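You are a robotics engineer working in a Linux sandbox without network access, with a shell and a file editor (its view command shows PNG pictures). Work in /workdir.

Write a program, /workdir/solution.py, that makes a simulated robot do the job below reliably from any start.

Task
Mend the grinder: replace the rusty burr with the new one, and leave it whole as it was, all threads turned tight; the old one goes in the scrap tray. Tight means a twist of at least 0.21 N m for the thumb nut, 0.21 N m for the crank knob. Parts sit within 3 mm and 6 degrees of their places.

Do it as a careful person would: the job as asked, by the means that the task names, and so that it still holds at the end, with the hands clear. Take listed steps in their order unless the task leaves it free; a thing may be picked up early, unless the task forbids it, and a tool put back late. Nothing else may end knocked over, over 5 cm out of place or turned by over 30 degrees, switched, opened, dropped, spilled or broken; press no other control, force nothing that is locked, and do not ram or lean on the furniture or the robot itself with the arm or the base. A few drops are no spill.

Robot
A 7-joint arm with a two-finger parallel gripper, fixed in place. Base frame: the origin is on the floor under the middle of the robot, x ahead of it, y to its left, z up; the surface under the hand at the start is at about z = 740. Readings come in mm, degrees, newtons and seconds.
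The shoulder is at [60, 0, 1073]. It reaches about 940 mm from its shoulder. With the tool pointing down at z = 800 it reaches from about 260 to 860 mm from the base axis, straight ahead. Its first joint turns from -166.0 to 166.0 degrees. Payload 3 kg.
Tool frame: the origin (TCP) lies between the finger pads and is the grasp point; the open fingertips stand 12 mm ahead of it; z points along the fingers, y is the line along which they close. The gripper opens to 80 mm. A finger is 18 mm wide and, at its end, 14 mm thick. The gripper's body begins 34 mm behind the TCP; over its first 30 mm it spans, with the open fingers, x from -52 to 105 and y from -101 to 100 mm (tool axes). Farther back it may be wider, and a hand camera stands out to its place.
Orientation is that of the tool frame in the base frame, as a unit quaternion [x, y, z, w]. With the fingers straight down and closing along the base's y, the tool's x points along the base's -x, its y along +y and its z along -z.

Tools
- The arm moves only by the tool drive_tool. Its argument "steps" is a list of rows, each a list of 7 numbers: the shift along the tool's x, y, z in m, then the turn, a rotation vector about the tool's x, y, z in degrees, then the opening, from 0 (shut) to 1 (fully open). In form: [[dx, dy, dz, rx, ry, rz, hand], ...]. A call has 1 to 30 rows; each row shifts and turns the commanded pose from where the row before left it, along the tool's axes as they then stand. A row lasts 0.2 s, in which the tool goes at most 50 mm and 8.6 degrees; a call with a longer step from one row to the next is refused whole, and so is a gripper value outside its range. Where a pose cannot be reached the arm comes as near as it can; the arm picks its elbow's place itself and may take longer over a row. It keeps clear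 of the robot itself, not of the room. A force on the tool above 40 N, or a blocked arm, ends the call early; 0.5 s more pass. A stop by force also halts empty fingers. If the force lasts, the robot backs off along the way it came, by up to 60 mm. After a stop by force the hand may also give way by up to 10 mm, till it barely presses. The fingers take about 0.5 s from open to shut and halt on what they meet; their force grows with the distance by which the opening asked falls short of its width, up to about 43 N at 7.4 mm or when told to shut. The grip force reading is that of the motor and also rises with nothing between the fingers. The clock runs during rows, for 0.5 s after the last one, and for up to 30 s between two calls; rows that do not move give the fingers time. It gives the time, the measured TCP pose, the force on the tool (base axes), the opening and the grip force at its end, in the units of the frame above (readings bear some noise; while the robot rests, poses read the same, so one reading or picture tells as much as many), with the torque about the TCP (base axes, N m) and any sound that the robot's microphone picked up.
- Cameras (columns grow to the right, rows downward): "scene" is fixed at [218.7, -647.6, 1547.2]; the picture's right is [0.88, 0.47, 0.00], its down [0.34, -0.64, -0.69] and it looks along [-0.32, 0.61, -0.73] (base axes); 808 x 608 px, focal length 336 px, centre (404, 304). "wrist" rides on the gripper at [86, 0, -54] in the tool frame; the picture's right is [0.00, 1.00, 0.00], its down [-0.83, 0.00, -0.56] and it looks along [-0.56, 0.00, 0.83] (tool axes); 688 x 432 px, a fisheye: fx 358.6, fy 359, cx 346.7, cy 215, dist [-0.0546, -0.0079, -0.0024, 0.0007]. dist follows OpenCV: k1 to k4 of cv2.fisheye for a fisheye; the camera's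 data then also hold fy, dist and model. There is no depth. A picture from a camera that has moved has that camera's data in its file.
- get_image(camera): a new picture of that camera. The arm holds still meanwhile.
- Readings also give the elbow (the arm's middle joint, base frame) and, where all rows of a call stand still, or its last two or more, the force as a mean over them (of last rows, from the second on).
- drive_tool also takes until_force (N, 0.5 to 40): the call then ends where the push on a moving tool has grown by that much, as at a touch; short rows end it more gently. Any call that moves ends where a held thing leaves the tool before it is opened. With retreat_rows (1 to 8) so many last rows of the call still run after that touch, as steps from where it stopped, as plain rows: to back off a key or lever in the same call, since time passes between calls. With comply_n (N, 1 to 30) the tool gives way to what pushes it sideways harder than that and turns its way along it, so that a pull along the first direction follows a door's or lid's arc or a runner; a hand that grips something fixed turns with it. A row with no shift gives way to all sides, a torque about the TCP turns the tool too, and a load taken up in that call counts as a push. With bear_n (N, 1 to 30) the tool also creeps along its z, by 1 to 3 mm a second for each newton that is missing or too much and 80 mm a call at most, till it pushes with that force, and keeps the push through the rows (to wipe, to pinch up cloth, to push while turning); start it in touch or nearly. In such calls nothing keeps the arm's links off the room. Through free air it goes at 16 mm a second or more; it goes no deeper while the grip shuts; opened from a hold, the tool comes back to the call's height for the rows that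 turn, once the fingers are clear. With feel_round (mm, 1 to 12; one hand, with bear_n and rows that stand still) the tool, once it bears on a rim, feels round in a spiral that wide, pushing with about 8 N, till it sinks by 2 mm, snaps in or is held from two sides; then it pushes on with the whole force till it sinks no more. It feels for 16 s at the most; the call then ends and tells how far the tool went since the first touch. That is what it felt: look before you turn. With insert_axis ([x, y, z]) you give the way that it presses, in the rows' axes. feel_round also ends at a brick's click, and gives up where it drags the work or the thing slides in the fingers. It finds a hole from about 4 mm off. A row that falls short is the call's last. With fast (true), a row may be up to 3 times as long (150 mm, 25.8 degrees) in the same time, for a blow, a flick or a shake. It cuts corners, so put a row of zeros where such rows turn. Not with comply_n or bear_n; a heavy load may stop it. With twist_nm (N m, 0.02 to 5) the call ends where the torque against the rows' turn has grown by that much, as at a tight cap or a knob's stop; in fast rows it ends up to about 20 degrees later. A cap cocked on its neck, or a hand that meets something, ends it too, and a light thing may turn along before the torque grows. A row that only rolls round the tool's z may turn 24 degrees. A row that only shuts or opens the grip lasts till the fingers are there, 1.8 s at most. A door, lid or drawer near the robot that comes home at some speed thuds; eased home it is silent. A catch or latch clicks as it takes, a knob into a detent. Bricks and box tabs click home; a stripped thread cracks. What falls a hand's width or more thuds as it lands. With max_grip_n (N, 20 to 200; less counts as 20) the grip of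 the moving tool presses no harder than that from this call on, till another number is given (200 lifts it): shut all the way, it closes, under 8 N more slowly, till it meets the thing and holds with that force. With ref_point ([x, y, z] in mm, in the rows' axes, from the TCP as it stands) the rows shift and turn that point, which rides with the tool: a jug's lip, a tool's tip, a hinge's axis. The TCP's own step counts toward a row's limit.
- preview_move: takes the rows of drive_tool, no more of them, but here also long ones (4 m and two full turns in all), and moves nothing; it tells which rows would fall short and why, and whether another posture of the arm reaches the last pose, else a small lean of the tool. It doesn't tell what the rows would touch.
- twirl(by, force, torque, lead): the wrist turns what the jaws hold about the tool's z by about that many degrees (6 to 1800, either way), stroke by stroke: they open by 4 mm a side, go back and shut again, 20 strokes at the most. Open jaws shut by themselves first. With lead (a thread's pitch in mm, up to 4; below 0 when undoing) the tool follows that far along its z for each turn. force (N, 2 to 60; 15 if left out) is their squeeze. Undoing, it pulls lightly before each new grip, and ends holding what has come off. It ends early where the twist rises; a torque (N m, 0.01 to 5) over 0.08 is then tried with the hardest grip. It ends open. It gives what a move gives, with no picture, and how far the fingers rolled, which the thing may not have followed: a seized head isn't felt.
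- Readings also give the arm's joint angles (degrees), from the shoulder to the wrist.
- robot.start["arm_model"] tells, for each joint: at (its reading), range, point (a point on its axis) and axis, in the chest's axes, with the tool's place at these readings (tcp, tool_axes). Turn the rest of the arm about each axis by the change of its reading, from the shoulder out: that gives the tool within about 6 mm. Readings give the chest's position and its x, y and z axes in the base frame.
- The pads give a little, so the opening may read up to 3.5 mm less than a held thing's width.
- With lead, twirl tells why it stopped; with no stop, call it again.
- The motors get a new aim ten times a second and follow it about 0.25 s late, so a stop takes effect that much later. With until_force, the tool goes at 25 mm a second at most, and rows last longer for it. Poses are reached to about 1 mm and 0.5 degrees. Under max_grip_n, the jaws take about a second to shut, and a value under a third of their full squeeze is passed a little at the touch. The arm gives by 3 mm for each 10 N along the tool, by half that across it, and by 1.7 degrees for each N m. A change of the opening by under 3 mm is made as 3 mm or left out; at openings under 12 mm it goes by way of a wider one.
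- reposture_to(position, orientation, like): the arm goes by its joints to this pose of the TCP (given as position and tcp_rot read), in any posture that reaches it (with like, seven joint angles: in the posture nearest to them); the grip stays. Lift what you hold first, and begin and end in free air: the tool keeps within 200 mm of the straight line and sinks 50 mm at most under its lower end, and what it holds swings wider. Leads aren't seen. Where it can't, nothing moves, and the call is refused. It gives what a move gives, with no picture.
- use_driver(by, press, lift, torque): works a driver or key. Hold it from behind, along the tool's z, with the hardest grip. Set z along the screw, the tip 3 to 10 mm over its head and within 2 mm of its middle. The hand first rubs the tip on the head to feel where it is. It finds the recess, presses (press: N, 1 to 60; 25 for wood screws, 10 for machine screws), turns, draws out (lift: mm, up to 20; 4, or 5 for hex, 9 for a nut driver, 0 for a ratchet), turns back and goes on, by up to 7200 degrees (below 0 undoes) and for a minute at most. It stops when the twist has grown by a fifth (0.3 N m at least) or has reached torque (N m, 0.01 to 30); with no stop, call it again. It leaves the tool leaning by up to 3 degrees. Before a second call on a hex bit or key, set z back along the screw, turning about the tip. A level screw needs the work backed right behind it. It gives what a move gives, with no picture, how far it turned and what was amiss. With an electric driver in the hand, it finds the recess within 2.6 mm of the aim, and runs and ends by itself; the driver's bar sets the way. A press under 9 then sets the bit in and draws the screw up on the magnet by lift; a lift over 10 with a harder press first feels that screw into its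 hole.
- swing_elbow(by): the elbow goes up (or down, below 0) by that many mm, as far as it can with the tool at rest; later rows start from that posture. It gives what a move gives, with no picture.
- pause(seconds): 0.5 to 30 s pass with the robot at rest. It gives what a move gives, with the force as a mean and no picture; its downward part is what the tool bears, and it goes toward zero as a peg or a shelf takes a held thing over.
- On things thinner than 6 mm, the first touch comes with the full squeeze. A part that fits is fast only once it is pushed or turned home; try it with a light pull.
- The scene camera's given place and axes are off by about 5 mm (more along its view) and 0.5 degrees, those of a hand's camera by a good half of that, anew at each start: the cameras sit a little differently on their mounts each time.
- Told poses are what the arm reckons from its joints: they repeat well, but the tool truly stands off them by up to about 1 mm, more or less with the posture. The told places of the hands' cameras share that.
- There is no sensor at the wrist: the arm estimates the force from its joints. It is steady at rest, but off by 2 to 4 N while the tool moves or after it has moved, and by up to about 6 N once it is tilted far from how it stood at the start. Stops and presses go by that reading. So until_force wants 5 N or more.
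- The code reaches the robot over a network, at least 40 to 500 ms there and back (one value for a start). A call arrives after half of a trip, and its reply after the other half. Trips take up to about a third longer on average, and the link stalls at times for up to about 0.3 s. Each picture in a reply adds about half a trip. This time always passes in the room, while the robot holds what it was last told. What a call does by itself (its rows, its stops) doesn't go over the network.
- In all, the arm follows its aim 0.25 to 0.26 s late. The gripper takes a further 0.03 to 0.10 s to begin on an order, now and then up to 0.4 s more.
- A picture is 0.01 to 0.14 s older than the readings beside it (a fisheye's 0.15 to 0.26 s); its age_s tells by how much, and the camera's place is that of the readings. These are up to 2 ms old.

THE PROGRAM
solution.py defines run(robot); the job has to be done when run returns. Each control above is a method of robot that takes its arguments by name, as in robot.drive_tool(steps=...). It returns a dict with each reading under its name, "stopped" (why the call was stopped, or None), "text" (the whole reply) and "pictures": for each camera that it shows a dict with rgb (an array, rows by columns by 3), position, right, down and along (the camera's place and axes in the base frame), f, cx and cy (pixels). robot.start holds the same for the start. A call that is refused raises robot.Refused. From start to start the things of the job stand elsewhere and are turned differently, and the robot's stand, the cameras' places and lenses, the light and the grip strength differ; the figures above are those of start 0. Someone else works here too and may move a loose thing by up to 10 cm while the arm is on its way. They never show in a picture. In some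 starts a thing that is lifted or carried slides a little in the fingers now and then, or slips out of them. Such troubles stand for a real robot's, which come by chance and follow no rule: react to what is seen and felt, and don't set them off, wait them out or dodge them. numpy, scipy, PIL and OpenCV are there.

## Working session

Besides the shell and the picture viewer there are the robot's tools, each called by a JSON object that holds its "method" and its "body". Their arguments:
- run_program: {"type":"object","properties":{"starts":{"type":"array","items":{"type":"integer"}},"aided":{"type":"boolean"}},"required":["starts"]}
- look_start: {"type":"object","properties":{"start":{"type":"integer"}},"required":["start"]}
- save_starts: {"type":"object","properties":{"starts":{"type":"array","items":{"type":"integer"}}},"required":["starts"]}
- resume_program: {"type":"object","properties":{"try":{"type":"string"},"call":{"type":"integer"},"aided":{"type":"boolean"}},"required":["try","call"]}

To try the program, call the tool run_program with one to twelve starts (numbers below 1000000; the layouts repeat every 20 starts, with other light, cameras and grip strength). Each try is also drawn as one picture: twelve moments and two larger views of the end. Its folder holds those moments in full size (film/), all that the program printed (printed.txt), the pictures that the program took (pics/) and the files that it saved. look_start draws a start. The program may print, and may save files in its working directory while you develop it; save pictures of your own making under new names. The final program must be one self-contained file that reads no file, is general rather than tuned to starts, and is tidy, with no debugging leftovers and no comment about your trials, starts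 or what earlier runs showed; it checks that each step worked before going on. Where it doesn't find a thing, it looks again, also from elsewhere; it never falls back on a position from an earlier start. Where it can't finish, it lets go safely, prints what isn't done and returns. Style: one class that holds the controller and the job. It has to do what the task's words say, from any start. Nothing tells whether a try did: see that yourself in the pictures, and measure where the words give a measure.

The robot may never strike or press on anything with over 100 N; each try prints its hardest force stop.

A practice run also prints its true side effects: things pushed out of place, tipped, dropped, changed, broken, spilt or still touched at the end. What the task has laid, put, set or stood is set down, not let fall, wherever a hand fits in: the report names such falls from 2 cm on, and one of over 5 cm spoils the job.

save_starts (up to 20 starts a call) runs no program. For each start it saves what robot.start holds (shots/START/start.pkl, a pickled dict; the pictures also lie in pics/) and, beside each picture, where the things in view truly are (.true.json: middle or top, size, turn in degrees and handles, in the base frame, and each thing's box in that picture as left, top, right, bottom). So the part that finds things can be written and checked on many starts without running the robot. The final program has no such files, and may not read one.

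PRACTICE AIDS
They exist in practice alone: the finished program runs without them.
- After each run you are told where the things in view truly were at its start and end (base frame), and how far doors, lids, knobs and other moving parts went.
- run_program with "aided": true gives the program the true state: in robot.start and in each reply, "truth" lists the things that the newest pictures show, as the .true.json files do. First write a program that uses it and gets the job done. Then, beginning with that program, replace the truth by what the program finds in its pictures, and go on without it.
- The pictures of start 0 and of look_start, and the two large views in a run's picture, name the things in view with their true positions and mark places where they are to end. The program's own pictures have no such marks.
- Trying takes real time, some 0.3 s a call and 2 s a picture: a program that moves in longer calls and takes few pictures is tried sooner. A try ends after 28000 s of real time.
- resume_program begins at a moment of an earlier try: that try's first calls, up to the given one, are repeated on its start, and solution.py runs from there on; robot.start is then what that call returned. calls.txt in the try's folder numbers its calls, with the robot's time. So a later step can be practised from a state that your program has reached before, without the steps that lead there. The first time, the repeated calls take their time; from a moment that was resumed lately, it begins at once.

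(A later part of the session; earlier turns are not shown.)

```bash
cd /workdir && ls . src dev runs | head -150 && wc -l src/*.py && cat src/a_head.py src/b_geom.py src/c_parts.py
```

```text
.:
dev
pics
runs
shots
solution.py
src
start0

dev:
a.png
b.png
bundle.py
cal.pkl
core.py
debug.py
e1.py
e2.py
e3.py
e4.py
e5.py
ed.py
g1.py
g10.py
g11.py
g12.py
g13.py
g14.py
g15.py
g16.py
g2.py
g3.py
g4.py
g5.py
g6.py
g7.py
g8.py
g9.py
hv.py
kin.py
kin2.py
kin3.py
l.sh
lib0.py
m0.png
m12.png
m18.png
m6.png
mk.sh
mont.py
rec.py
resume.py
s.png
v.py
vis0.py

runs:
002_start0
003_start0
004_start0
005_start0
006_start0
007_start0
008_start0
009_start5
010_start0
011_start0
012_start0
013_start0
014_start0
015_start0
015_start1
015_start11
015_start13
015_start16
015_start17
015_start18
015_start19
015_start3
015_start4
015_start5
015_start9
016_start0
016_start13
016_start5
017_start0
017_start13
017_start5
018_start0
018_start13
018_start2
018_start5
018_start6
018_start7
019_start0
020_start0
021_start0
021_start10
021_start12
021_start13
021_start5
021_start6
021_start7
021_start8

src:
a_head.py
b_geom.py
c_parts.py
d_vis.py
e_arm.py
f_job.py
   20 src/a_head.py
  149 src/b_geom.py
   57 src/c_parts.py
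  260 src/d_vis.py
   92 src/e_arm.py
  594 src/f_job.py
 1172 total
"""Mend the cocoa grinder: strip it, swap the cone burr, and build it up again.

Every part is a small solid model whose edges are fitted to pictures of the hand
camera: on the grinder, on the bench and between the fingers.  The knob, crank,
bridge and nuts are gripped from above.  The shaft is longer than the fingers, so
the hopper and the burrs are gripped with the hand leaning far over.

Lengths are in mm and angles in degrees.  Poses are 4 x 4 matrices in the base
frame.  A part's origin is the middle of its foot.  The grinder's frame has its
origin on the bench under the shaft, x through the thumb nuts, y along the crank.
"""
from collections import namedtuple
from itertools import product

import cv2
import numpy as np
from scipy import ndimage
from scipy.optimize import least_squares
from scipy.spatial.transform import Rotation


# ---------------------------------------------------------------- poses

def pose(x=0.0, y=0.0, z=0.0, rx=0.0, ry=0.0, rz=0.0):
    """The pose with this shift and this rotation vector."""
    out = np.eye(4)
    out[:3, :3] = Rotation.from_rotvec([rx, ry, rz], degrees=True).as_matrix()
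    out[:3, 3] = x, y, z
    return out


def between(a, b):
    """The shift and rotation vector that lead from pose a to pose b, in a's axes."""
    step = np.linalg.inv(a) @ b
    return np.r_[step[:3, 3], Rotation.from_matrix(step[:3, :3]).as_rotvec(degrees=True)]


def blend(a, b, share):
    """The pose that lies this share of the straight way from a to b."""
    return a @ pose(*share * between(a, b))


def apply(frame, points):
    return np.asarray(points, float) @ frame[:3, :3].T + frame[:3, 3]


def raised(frame, dz):
    return pose(z=dz) @ frame


def at_height(frame, z):
    return raised(frame, z - frame[2, 3])


def yaw_of(frame):
    return np.degrees(np.arctan2(frame[1, 0], frame[0, 0]))


def tilt_of(frame):
    return np.degrees(np.arccos(np.clip(frame[2, 2], -1, 1)))


def upright(frame):
    return pose(*frame[:3, 3], rz=yaw_of(frame))


def wrap(angle, period=360.0):
    return (angle + period / 2) % period - period / 2


def hand_pose(x, y, z, heading, lean=0.0):
    """Fingers down, the camera's side toward heading, fingertips leaning that way too."""
    return pose(x, y, z, rz=heading) @ pose(rx=180) @ pose(ry=lean)


def grid(*axes):
    return np.stack(np.meshgrid(*axes, indexing="ij"), -1).reshape(-1, len(axes)).astype(float)


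def span(reach, step):
    """Evenly spaced values from -reach to reach, with zero among them."""
    count = int(reach // step)
    return np.arange(-count, count + 1) * float(step)


# ---------------------------------------------------------------- solid models

Solid = namedtuple("Solid", "is_round x y a b z0 z1")
Shape = namedtuple("Shape", "solids bores edges")


def rod(radius, z0, z1, x=0.0, y=0.0, top=None):
    """An upright cylinder, or a cone that ends in the radius top."""
    return Solid(True, x, y, radius, radius if top is None else top, z0, z1)


def slab(half_x, half_y, z0, z1, x=0.0, y=0.0):
    return Solid(False, x, y, half_x, half_y, z0, z1)


def in_solids(solids, points, grow=0.0):
    hit = np.zeros(points.shape[:-1], bool)
    for s in solids:
        x, y, z = points[..., 0] - s.x, points[..., 1] - s.y, points[..., 2]
        if s.is_round:
            within = x * x + y * y < (s.a + (s.b - s.a) * (z - s.z0) / (s.z1 - s.z0) + grow) ** 2
        else:
            within = (abs(x) < s.a + grow) & (abs(y) < s.b + grow)
        hit |= within & (z >= s.z0 - grow) & (z <= s.z1 + grow)
    return hit


def in_shape(shape, points, grow=0.0):
    return in_solids(shape.solids, points, grow) & ~in_solids(shape.bores, points, -grow)


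def outline(s, z, step):
    """Points round a solid at the height z, and their outward normals."""
    if s.is_round:
        radius = s.a + (s.b - s.a) * (z - s.z0) / (s.z1 - s.z0)
        angles = np.linspace(0, 2 * np.pi, max(16, int(2 * np.pi * radius / step)), endpoint=False)
        normals = np.c_[np.cos(angles), np.sin(angles), 0 * angles]
        return radius * normals + [s.x, s.y, z], normals
    sides = grid([-s.a, s.a], span(s.b - 0.9, min(step, s.b / 3)), [0])
    ends = grid(span(s.a - 0.9, min(step, s.a / 3)), [-s.b, s.b], [0])
    normals = np.vstack([np.sign(sides) * [1, 0, 0], np.sign(ends) * [0, 1, 0]])
    return np.vstack([sides, ends]) + [s.x, s.y, z], normals


def model(solids, bores=(), step=1.5, plain=()):
    """A shape with its edges, as rows of point, tangent and surface normal.

    Creases have a zero normal.  The other rows lie on round walls and show only
    where a wall turns away from the camera.  Plain solids get no edges.
    """
    body = Shape([*solids, *plain], bores, None)
    up = np.array([0.0, 0.0, 1.0])
    around = np.radians(np.arange(7.5, 360, 15))[:, None, None]
    rows = []
    for s in [*solids, *bores]:
        for z in (s.z0, s.z1):
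            points, normals = outline(s, z, step)
            filled = in_shape(body, points + 0.3 * (np.cos(around) * normals + np.sin(around) * up)).mean(0)
            crease = (abs(filled - 0.5) > 0.05) & (abs(filled - 0.5) < 0.45)
            rows.append(np.c_[points, np.cross(up, normals), 0 * normals][crease])
    for s in (s for s in solids if s.is_round):
        slope = (s.b - s.a) / (s.z1 - s.z0)
        for z in np.arange(s.z0 + step / 2, s.z1, step):
            points, normals = outline(s, z, (s.a + slope * (z - s.z0)) / 8)
            bare = ~in_shape(body, points + 0.3 * normals)
            rows.append(np.c_[points, np.c_[up + slope * normals, normals - slope * up] / np.hypot(1, slope)][bare])
    return body._replace(edges=np.vstack(rows))


def joined(items):
    """One shape made of several, each shifted by its x and z."""
    def moved(field):
        return [s._replace(x=s.x + x, z0=s.z0 + z, z1=s.z1 + z) for shape, x, z in items for s in shape[field]]
    return Shape(moved(0), moved(1), np.vstack([shape.edges + [x, 0, z, *[0] * 6] for shape, x, z in items]))


def skin(solids, step):
    """Points all over these solids, about step apart."""
    clouds = []
    for s in solids:
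        limits = ((s.x - s.a, s.x + s.a), (s.y - s.b, s.y + s.b), (s.z0, s.z1))
        points = grid(*(np.linspace(low, high, 2 + int((high - low) / step)) for low, high in limits))
        clouds.append(points[in_solids([s], points, 3) & ~in_solids([s], points, -step / 2)])
    return np.vstack(clouds)


# ---------------------------------------------------------------- the things of the job

POSTS = (66, -66)
BASE = model([slab(88.3, 54.2, -1, 10), rod(40, 10, 44), rod(6, 68, 122.5), rod(3, 134.5, 148)]
             + [rod(6, 10, 14.4, x, y) for x in (-76, 76) for y in (-42, 42)]
             + [rod(r, z0, z1, x) for x in POSTS for r, z0, z1 in ((10, 10, 60), (3, 60, 78))],
             [rod(30.5, 34, 44.01)], step=2.5,
             plain=[slab(89, 55, -3, 0), slab(16, 14, 10, 24, y=-52), rod(9, 14, 32, 37, -37),
                    slab(6, 6, 34, 68), slab(4.2, 4.2, 122.5, 134.5)])
KNOB = model([rod(15.4, 5.1, 17.1, top=15)], plain=[rod(14.9, 17.1, 19.5, top=5), rod(9, 0, 5)])
CRANK = model([slab(11.2, 11.2, 0, 12), slab(7.5, 44, 0.8, 6.5, y=44), rod(9, 6.5, 31, y=79, top=11.5),
               rod(11.5, 31, 52, y=79, top=10)], [slab(4.7, 4.7, 0, 12)], plain=[rod(10, 52, 56, y=79, top=7.5)])
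BRIDGE = model([rod(12, 0, 17.5), slab(29, 5.9, 0, 5)], [rod(6.8, 0, 17.5)])
NUT = model([rod(13.55, 4.3, 14.9, top=13.85)], [rod(3.4, 0, 14.9)], plain=[rod(9, 0, 4.3)])
HOPPER = model([rod(29, 5, 45), rod(31, 0, 5), slab(66, 10.6, 0, 5)] + [rod(13, 0, 5, x) for x in POSTS],
               [rod(21.7, 5, 45, top=25.1), rod(20, 0, 5)] + [rod(4, 0, 5, x) for x in POSTS])
RING = model([rod(29, 0, 26)], [rod(17, 20, 26, top=21.6), rod(23, 0, 20, top=17)])
NEW_CONE, OLD_CONE = (model([rod(foot, 0, 4.5), rod(foot, 4.5, 19, top=12), rod(12.1, 19, 29.8)],
                            [slab(6.7, 6.7, square, 29.8), slab(8.4, 8.4, 0, square)])
                      for foot, square in ((20.6, 28.5), (21.3, 21)))
TRAY = model([slab(68.5, 53.5, 1, 23.5)], [slab(65, 50, 5, 23.5)], step=4)

# Colours are ranges of log(red / green) and log(green / blue), less those of the bench.
USUAL_BENCH_HUE = (0.2, 0.4)
WOOD, RED, GREEN = (-0.09, 0.09, -0.15, 0.15), (0.4, 2, -0.7, 0.1), (-2, -0.35, -0.5, 0.5)
BRASS, STEEL, RUST = (-0.15, 0.35, 0.16, 2), (-0.4, -0.08, -0.8, -0.2), (0.08, 0.5, -0.45, -0.02)

# seat: x and z on the grinder.  period: the turn after which it looks the same (0 if round).
# width, opening: of the jaws.  heights: of the grip over its foot, upright and leaning.
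# turns: headings of the hand, from the part's x, with which it fits at the grinder.
# rims: heights on the grinder where it may catch on its way down.  thread: its turns (of 1 mm).
Part = namedtuple("Part", "shape colour period seat width opening heights turns rims thread", defaults=[0] * 7)
ANY_TURN = tuple(range(0, 360, 15))
PARTS = {
    "knob": Part(KNOB, RED, 0, (0, 134.5), 31, 44, (14,), ANY_TURN, (148,), 6.5),
    "crank": Part(CRANK, STEEL, 360, (0, 122.5), 22.5, 38, (14,), (-90,), (134.5,)),
    "bridge": Part(BRIDGE, BRASS, 180, (0, 105), 23.3, 38, (16,), (0, 180), (134.5, 122.5)),
    "right nut": Part(NUT, BRASS, 0, (66, 66), 26.3, 38, (16.5,), ANY_TURN, (78,), 6),
    "left nut": Part(NUT, BRASS, 0, (-66, 66), 26.3, 38, (16.5,), ANY_TURN, (78,), 6),
    "hopper": Part(HOPPER, GREEN, 180, (0, 60), 57, 78, (38, 42), (90,), (78,)),
    "ring": Part(RING, STEEL, 0, (0, 34), 57, 72, (18, 29), (90,), (44,)),
    "rusty burr": Part(OLD_CONE, RUST, 90, (0, 38), 23.1, 44, (31, 34), (0, 90, 180, 270), ()),
    "new burr": Part(NEW_CONE, STEEL, 90, (0, 38), 23.1, 44, (31, 34), (0, 90, 180, 270), (122.5, 102, 68, 47.5)),
    "tray": Part(TRAY, RED, 180),
}
STRIP = ("knob", "crank", "bridge", "right nut", "left nut", "hopper", "ring", "rusty burr")
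BUILD = ("new burr", "ring", "hopper", "left nut", "right nut", "bridge", "crank", "knob")
# The nuts are tightened by turns once both are down; one nut tightened alone would cock the hopper.
TIGHTEN_AFTER = {"right nut": ("right nut", "left nut", "right nut"), "knob": ("knob",)}
WHOLE = joined([(BASE, 0, 0)] + [(PARTS[name].shape, *PARTS[name].seat) for name in STRIP[:-1]])

LEAN = 55.0
GRIP = 40.0
TIGHT = 0.32
EDGE_FAINT, EDGE_CLEAR = 0.02, 0.06
```

```bash
cd /workdir && cat src/d_vis.py src/e_arm.py
```

```text
# ---------------------------------------------------------------- pictures

Shot = namedtuple("Shot", "rgb tone camera lens tool room")


def develop(picture, mount, tool, width):
    """A shot: the picture, a copy that brings out dark edges and those of colour, and its poses."""
    camera = np.eye(4)
    camera[:3] = np.column_stack([picture[key] for key in ("right", "down", "along", "position")])
    rgb = cv2.GaussianBlur(np.asarray(picture["rgb"], np.float32), (0, 0), 0.8)
    tone = np.sqrt((rgb + 12) / (np.median(rgb[:300, 150:-150]) + 12)).astype(np.float32)
    grey = tone.mean(2, keepdims=True)
    tone = grey + 3 * cv2.GaussianBlur(tone - grey, (0, 0), 0.8)
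    lens = (picture["f"], picture["fy"], picture["cx"], picture["cy"], np.asarray(picture["dist"], float))
    shot = Shot(rgb, tone, camera @ mount, lens, tool, None)
    return shot._replace(room=open_view(shot, width))


def project(shot, points):
    """Pixels (column, row) of points in the fisheye picture."""
    fx, fy, cx, cy, k = shot.lens
    local = (points - shot.camera[:3, 3]) @ shot.camera[:3, :3]
    off_axis = np.hypot(local[..., 0], local[..., 1]) + 1e-9
    angle = np.arctan2(off_axis, local[..., 2])
    sq = np.minimum(angle, 1.5) ** 2
    scale = angle * (1 + sq * (k[0] + sq * (k[1] + sq * (k[2] + sq * k[3])))) / off_axis
    return np.stack([cx + fx * scale * local[..., 0], cy + fy * scale * local[..., 1]], -1)


def in_frame(shot, pixels, margin=5):
    rows, columns = shot.rgb.shape[:2]
    u, v = pixels[..., 0], pixels[..., 1]
    lit = np.hypot(u - shot.lens[2], v - shot.lens[3]) < 0.95 * shot.lens[0]
    return lit & (u > margin) & (u < columns - margin) & (v > margin) & (v < rows - margin)


def pick_pixels(image, pixels, *channel):
    u = np.clip(np.rint(pixels[..., 0]).astype(int), 0, image.shape[1] - 1)
    v = np.clip(np.rint(pixels[..., 1]).astype(int), 0, image.shape[0] - 1)
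    return image[(v, u, *channel)]


def fingers(width):
    """The two fingers in the tool's frame."""
    pieces = ((10.5, -1, 15.5, -8, 12.5), (12, 6, 27, -24, -8), (12, 14, 27, -36, -24))
    return [slab(half, (outer - inner) / 2, z0, z1, y=side * (width + inner + outer) / 2)
            for side in (-1, 1) for half, inner, outer, z0, z1 in pieces]


def covered(shot, solids, frame):
    """Mask of the pixels that these solids cover."""
    mask = np.zeros(shot.rgb.shape[:2], np.uint8)
    for s in solids:
        points = apply(frame, np.vstack([outline(s, z, 6)[0] for z in (s.z0, s.z1)]))
        if ((points - shot.camera[:3, 3]) @ shot.camera[:3, 2]).min() > 0:
            cv2.fillConvexPoly(mask, cv2.convexHull(project(shot, points).astype(np.int32)), 1)
    return mask > 0


def open_view(shot, width):
    """Mask of the pixels that show the room and not the hand."""
    rows, columns = shot.rgb.shape[:2]
    lit = in_frame(shot, grid(range(rows), range(columns))[:, ::-1]).reshape(rows, columns)
    palm = [slab(21, 17, -60, -34, y=y) for y in range(-85, 86, 34)]
    return lit & ~covered(shot, fingers(width) + palm, shot.tool)


def hidden(shot, points, shape, frame, grow=0.0):
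    """Which points lie behind this shape, as the camera sees them."""
    into = np.linalg.inv(frame)
    start = apply(into, points)
    rays = apply(into, shot.camera[:3, 3]) - start
    behind = np.zeros(len(points), bool)
    for s in shape.solids:
        half_x, half_y = (max(s.a, s.b),) * 2 if s.is_round else (s.a, s.b)
        box = np.array([[[s.x - half_x, s.y - half_y, s.z0]], [[s.x + half_x, s.y + half_y, s.z1]]])
        walls = (box + [[[-grow]], [[grow]]] - start) / (rays + 1e-9)
        enter, leave = np.maximum(walls.min(0).max(1), 0.012), np.minimum(walls.max(0).min(1), 1)
        cross = np.flatnonzero((enter < leave) & ~behind)
        if len(cross):
            inside = start[cross] + np.linspace(enter[cross] + 1e-4, leave[cross] - 1e-4, 16)[..., None] * rays[cross]
            behind[cross] = in_shape(shape._replace(solids=[s]), inside, grow).any(0)
    return behind


def seen_edges(shot, shape, frame, others=()):
    """The shape's edges that show at this pose: rows of point and tangent in its own frame."""
    edges = shape.edges
    rays = apply(np.linalg.inv(frame), shot.camera[:3, 3]) - edges[:, :3]
    rays /= np.linalg.norm(rays, axis=1, keepdims=True)
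    edges = edges[(abs((rays * edges[:, 6:]).sum(1)) < 0.063) & (abs((rays * edges[:, 3:6]).sum(1)) < 0.9)]
    edges = edges[pick_pixels(shot.room, project(shot, apply(frame, edges[:, :3])))]
    edges = edges[~hidden(shot, apply(frame, edges[:, :3] + 0.2 * edges[:, 6:]), shape, frame)]
    for other, place in others:
        edges = edges[~hidden(shot, apply(frame, edges[:, :3]), other, place, 0.6)]
    return edges[:, :6]


def edge_pixels(shot, edges, frame):
    """Where edges fall in the picture, and the unit normals across them."""
    pixels = project(shot, apply(frame, edges[:, :3]))
    along = project(shot, apply(frame, edges[:, :3] + 0.1 * edges[:, 3:])) - pixels
    along /= np.linalg.norm(along, axis=1, keepdims=True) + 1e-12
    return pixels, along[:, ::-1] * [1, -1]


def snap_to_edges(shot, pixels, normals, reach):
    """How far along each normal the picture's edge lies, and how sure it is (0 to 1)."""
    steps = span(reach + 1.5, 0.5)
    lines = pixels[:, None] + steps[:, None] * normals[:, None]
    beside = (normals[:, ::-1] * [1, -1])[:, None]
    profile = sum(cv2.remap(shot.tone, (lines + shift * beside).astype(np.float32), None, cv2.INTER_CUBIC,
                            borderMode=cv2.BORDER_REPLICATE) for shift in (-1.2, 0, 1.2)) / 3
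    slope = np.linalg.norm(profile[:, 2:] - profile[:, :-2], axis=2)
    before, here, after, steps = slope[:, :-2], slope[:, 1:-1], slope[:, 2:], steps[2:-2]
    sure = np.clip((here - EDGE_FAINT) / (EDGE_CLEAR - EDGE_FAINT), 0, 1) * (here >= before) * (here >= after)
    best = np.arange(len(pixels)), (sure * here ** 0.3 * np.exp(-(steps / reach) ** 2)).argmax(1)
    bend = np.minimum(before[best] - 2 * here[best] + after[best], -1e-9)
    return steps[best[1]] + np.clip(0.25 * (before[best] - after[best]) / bend, -0.25, 0.25), sure[best]


def match_edges(shot, edges, frame, reach):
    """Pairs model edges with the picture's: points, their pixels, normals and weights."""
    pixels, normals = edge_pixels(shot, edges, frame)
    offset, sure = snap_to_edges(shot, pixels, normals, reach)
    return edges[:, :3], pixels + offset[:, None] * normals, normals, sure


def misfit(shot, match, frame, reach):
    """Distances across the matched edges, weighted, with strays counting for little."""
    points, pixels, normals, sure = match
    error = ((project(shot, apply(frame, points)) - pixels) * normals).sum(1)
    soft = reach / 3
    return np.sign(error) * soft * np.sqrt(sure * np.log1p((error / soft) ** 2))


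def agreement(shots, shape, frame, others=()):
    """The share of the shape's edges that the shots show at this pose; a mere glimpse counts for less."""
    views = [(shot, seen_edges(shot, shape, frame, others)) for shot in shots]
    found = [snap_to_edges(shot, *edge_pixels(shot, edges, frame), 3) for shot, edges in views if len(edges) > 20]
    offset, sure = np.hstack(found + [np.zeros((2, 15))])
    return float(np.mean(sure * np.exp(-(offset / 1.5) ** 4)))


def refine(shots, shape, frame, slack, others=(), axes=None, reaches=(6, 4, 2.5, 2)):
    """The pose near frame that fits the shots best.

    Slack tells how free it is along and about the given axes, or else its own.
    """
    axes = frame if axes is None else axes
    within = np.linalg.inv(axes) @ frame
    change = np.zeros(6)
    for reach in reaches:
        now = axes @ pose(*change) @ within
        views = [(shot, seen_edges(shot, shape, now, others)) for shot in shots]
        matches = [(shot, match_edges(shot, edges, now, reach)) for shot, edges in views if len(edges)]

        def residuals(values):
            moved = axes @ pose(*values) @ within
            return np.concatenate([values / slack] + [misfit(s, m, moved, reach) for s, m in matches])

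        change = least_squares(residuals, change, method="lm", max_nfev=100).x
    return axes @ pose(*change) @ within


def calibrate(shots, shape, frame):
    """The camera's error on its mount, and the pose of an upright shape, from views all round."""
    def remounted(values):
        return [shot._replace(camera=shot.camera @ pose(*values[:6])) for shot in shots]

    def placed(values):
        return frame @ pose(*values[6:9], rz=values[9])

    views = [seen_edges(shot, shape, frame) for shot in shots]
    fit = np.zeros(10)
    for reach in (12, 8, 6, 4, 2.5, 2):
        matches = [match_edges(shot, edges, placed(fit), reach) for shot, edges in zip(remounted(fit), views)]

        def residuals(values):
            errors = [misfit(s, m, placed(values), reach) for s, m in zip(remounted(values), matches)]
            return np.concatenate([values / [3, 3, 4, 0.4, 0.4, 0.4, 9, 9, 9, 5], *errors])

        fit = least_squares(residuals, fit, method="lm", max_nfev=200).x
    return pose(*fit[:6]), placed(fit), remounted(fit)


def edge_maps(shot, spread):
    """For eight directions, how clearly an edge runs across each pixel or near it."""
    dx, dy = (cv2.Sobel(shot.tone, cv2.CV_32F, *order) / 8 for order in ((1, 0), (0, 1)))
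    xx, xy, yy = (dx * dx).sum(2), (dx * dy).sum(2), (dy * dy).sum(2)
    strength, direction = np.sqrt(xx + yy), np.arctan2(2 * xy, xx - yy)
    ridge = (strength / (cv2.dilate(strength, np.ones((3, 3))) + 1e-9)) ** 4
    clear = np.clip((strength - EDGE_FAINT) / (1.5 * EDGE_CLEAR), 0, 1) * ridge * shot.room
    maps = [clear * np.maximum(np.cos(direction - k * np.pi / 4), 0) ** 2 for k in range(8)]
    kernel = cv2.getStructuringElement(cv2.MORPH_ELLIPSE, (2 * spread + 1,) * 2)
    return np.dstack([cv2.GaussianBlur(cv2.dilate(m.astype(np.float32), kernel), (0, 0), 1) for m in maps])


def search(shot, shape, frames, shifts, others=(), keep=3, spread=2):
    """The best few distinct poses among all frames, each moved by all shifts (base axes)."""
    maps = edge_maps(shot, spread)
    found = []
    for frame in frames:
        edges = seen_edges(shot, shape, frame, others)
        if len(edges) < 20:
            continue
        edges = edges[::1 + len(edges) // 200]
        normals = edge_pixels(shot, edges, frame)[1]
        sector = np.rint(np.arctan2(normals[:, 1], normals[:, 0]) * 8 / np.pi).astype(int) % 8
        scores = pick_pixels(maps, project(shot, apply(frame, edges[:, :3]) + shifts[:, None]), sector).mean(1)
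        found.append((scores.max(), pose(*shifts[scores.argmax()]) @ frame))
    return [frame for _, frame in sorted(found, key=lambda item: -item[0])[:keep]]


def best_fit(shots, shape, starts, slack, others=(), axes=None):
    """Refines each starting pose; gives the best agreement and its pose."""
    fits = [refine(shots, shape, start, slack, others, axes) for start in starts]
    return max(((agreement(shots, shape, fit, others), fit) for fit in fits),
               key=lambda item: item[0], default=(0.0, None))



def hue(rgb):
    logs = np.log(rgb + 8)
    return logs[..., :2] - logs[..., 1:]


def coloured(shot, colour, bench_hue):
    """Mask of the room's pixels that have this colour."""
    offset = hue(shot.rgb) - bench_hue
    return ((offset > colour[::2]) & (offset < colour[1::2])).all(-1) & shot.room


def peaks(score, least, apart, count):
    """Indices of the highest few local maxima of a map."""
    score, found = score.copy(), []
    while len(found) < count and score.max() > least:
        i, j = np.unravel_index(score.argmax(), score.shape)
        score[max(i - apart, 0):i + apart + 1, max(j - apart, 0):j + apart + 1] = 0
        found.append((i, j))
    return found


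def spot_grinder(shot, level):
    """The likeliest pose of the whole grinder, a green column under a red knob, and its agreement."""
    steps = span(700, 8)
    feet = grid(steps + shot.camera[0, 3], steps + shot.camera[1, 3], [level]).reshape(len(steps), -1, 3)
    green, red = (coloured(shot, colour, USUAL_BENCH_HUE) for colour in (GREEN, RED))

    def share(mask, offsets):
        return np.mean([pick_pixels(mask, project(shot, feet + offset)) for offset in offsets], 0)

    score = (share(green, grid([-25, 0, 25], [-25, 0, 25], [15, 45])) * share(red, grid([-7, 7], [-7, 7], [147]))
             * (1 - share(green | red, outline(rod(130, 0, 1), 0, 50)[0])))
    starts = []
    for cell in peaks(ndimage.gaussian_filter(score, 0.8), 0.1, 8, 3):
        frames = [pose(*feet[cell], rz=yaw) for yaw in range(0, 360, 8)]
        starts += search(shot, WHOLE, frames, grid(span(21, 3), span(21, 3), [0]))
    return best_fit([shot], WHOLE, starts, [9, 9, 3, 0.01, 0.01, 5])


# ---------------------------------------------------------------- the arm's ways

HAND = skin([slab(26, 101, -100, -34), slab(13, 21, -80, -42, x=-39), slab(22, 15, -92, -47, x=89),
             slab(25, 10, -105, -70, x=45), rod(46, -260, -105)], 12)
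WRIST = skin([rod(55, -46, 125)], 18)
LEANING_BEARING = 100.0


def course_of(hand, shoulder):
    """A hand's pose as range, azimuth, height, bearing (heading less azimuth) and lean.

    The bearing is unwrapped within what the last joint allows.
    """
    x, y = hand[:2, 3] - shoulder[:2]
    azimuth, heading = np.degrees([np.arctan2(y, x), np.arctan2(hand[0, 1], -hand[1, 1])])
    lean = np.degrees(np.arctan2(hand[2, 0], -hand[2, 2]))
    least = -30 if lean > 40 else 40
    return np.array([np.hypot(x, y), azimuth, hand[2, 3], (heading - azimuth - least) % 360 + least, lean])


def hand_at(course, shoulder):
    reach, azimuth, z, bearing, lean = course
    x, y = shoulder[:2] + reach * np.array([np.cos(np.radians(azimuth)), np.sin(np.radians(azimuth))])
    return hand_pose(x, y, z, azimuth + bearing, lean)


def wrist_of(hand, shoulder):
    """About where the wrist joint is when the elbow stands high, with z along its axis."""
    root, along = apply(hand, [0, 0, -207]), hand[:3, 2]
    outward = (root - shoulder) * [1, 1, 0]
    axis = np.cross(along, shoulder + 200 * outward / np.linalg.norm(outward) + [0, 0, 250] - root)
    axis /= np.linalg.norm(axis)
    across = np.cross(axis, along)
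    return np.vstack([np.column_stack([along, across, axis, root + 88 * across]), [0, 0, 0, 1]])


def spare_reach(hand, shoulder):
    """By how much a pose lies within the arm's reach; below zero if a joint's range forbids it."""
    bearing, lean = course_of(hand, shoulder)[3:]
    turnable = 8 < bearing < 140 if lean > 40 else 68 < bearing < 378
    stretch = np.linalg.norm(wrist_of(hand, shoulder)[:3, 3] - shoulder)
    return min(stretch - 300, 714 - stretch) if turnable else -1.0


def eased(count):
    """Shares of a way for about count even steps, starting and ending gently."""
    steps = np.r_[0.4, np.ones(int(np.ceil(count))), 0.4] if count > 2 else np.ones(int(np.ceil(count)))
    return np.cumsum(steps) / steps.sum()


def line(start, goal, pace=30.0):
    step = between(start, goal)
    count = max(np.linalg.norm(step[:3]) / pace, np.linalg.norm(step[3:]) / 8, 0.1)
    return [blend(start, goal, share) for share in eased(count)]


def sweep(start, goal, shoulder):
    """Poses round the shoulder from start to goal.

    The hand leans over or rights itself only while it points sideways, which keeps the wrist high.
    """
    first, last = course_of(start, shoulder), course_of(goal, shoulder)
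    stops = [first, last]
    if (first[4] > 40) != (last[4] > 40):
        reach, azimuth, z = (first[:3] + last[:3]) / 2
        stops[1:1] = [np.array([np.clip(reach, 480, 620), azimuth, z, LEANING_BEARING, end[4]]) for end in stops]
    way = [hand_at(first, shoulder)]
    for a, b in zip(stops, stops[1:]):
        reach, azimuth, _, bearing, lean = b - a
        count = max(np.hypot(reach, max(a[0], b[0]) * np.radians(azimuth)) / 36, np.hypot(azimuth + bearing, lean) / 8)
        way += [hand_at(a + share * (b - a), shoulder) for share in eased(count + 0.01)]
    return way


def roll(hand, angle):
    """Poses that turn the hand about its own axis, clockwise from above."""
    count = int(np.ceil(abs(angle) / 23.5))
    return [hand @ pose(rz=angle * (k + 1) / count) for k in range(count)]


def grip_on(part, frame, heading, lean):
    """The hand's pose for gripping an upright part."""
    leaning = lean > 40
    x, y, z = frame[:3, 3] + [0, 0, part.heights[int(leaning)]]
    return hand_pose(x, y, z, heading) @ pose(x=-4 * leaning, ry=lean)


def pad_axes(hand):
    """Level axes at the grasp point, with y along the line on which the fingers close."""
    return hand @ pose(ry=-np.degrees(np.arctan2(hand[2, 0], -hand[2, 2])))
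```

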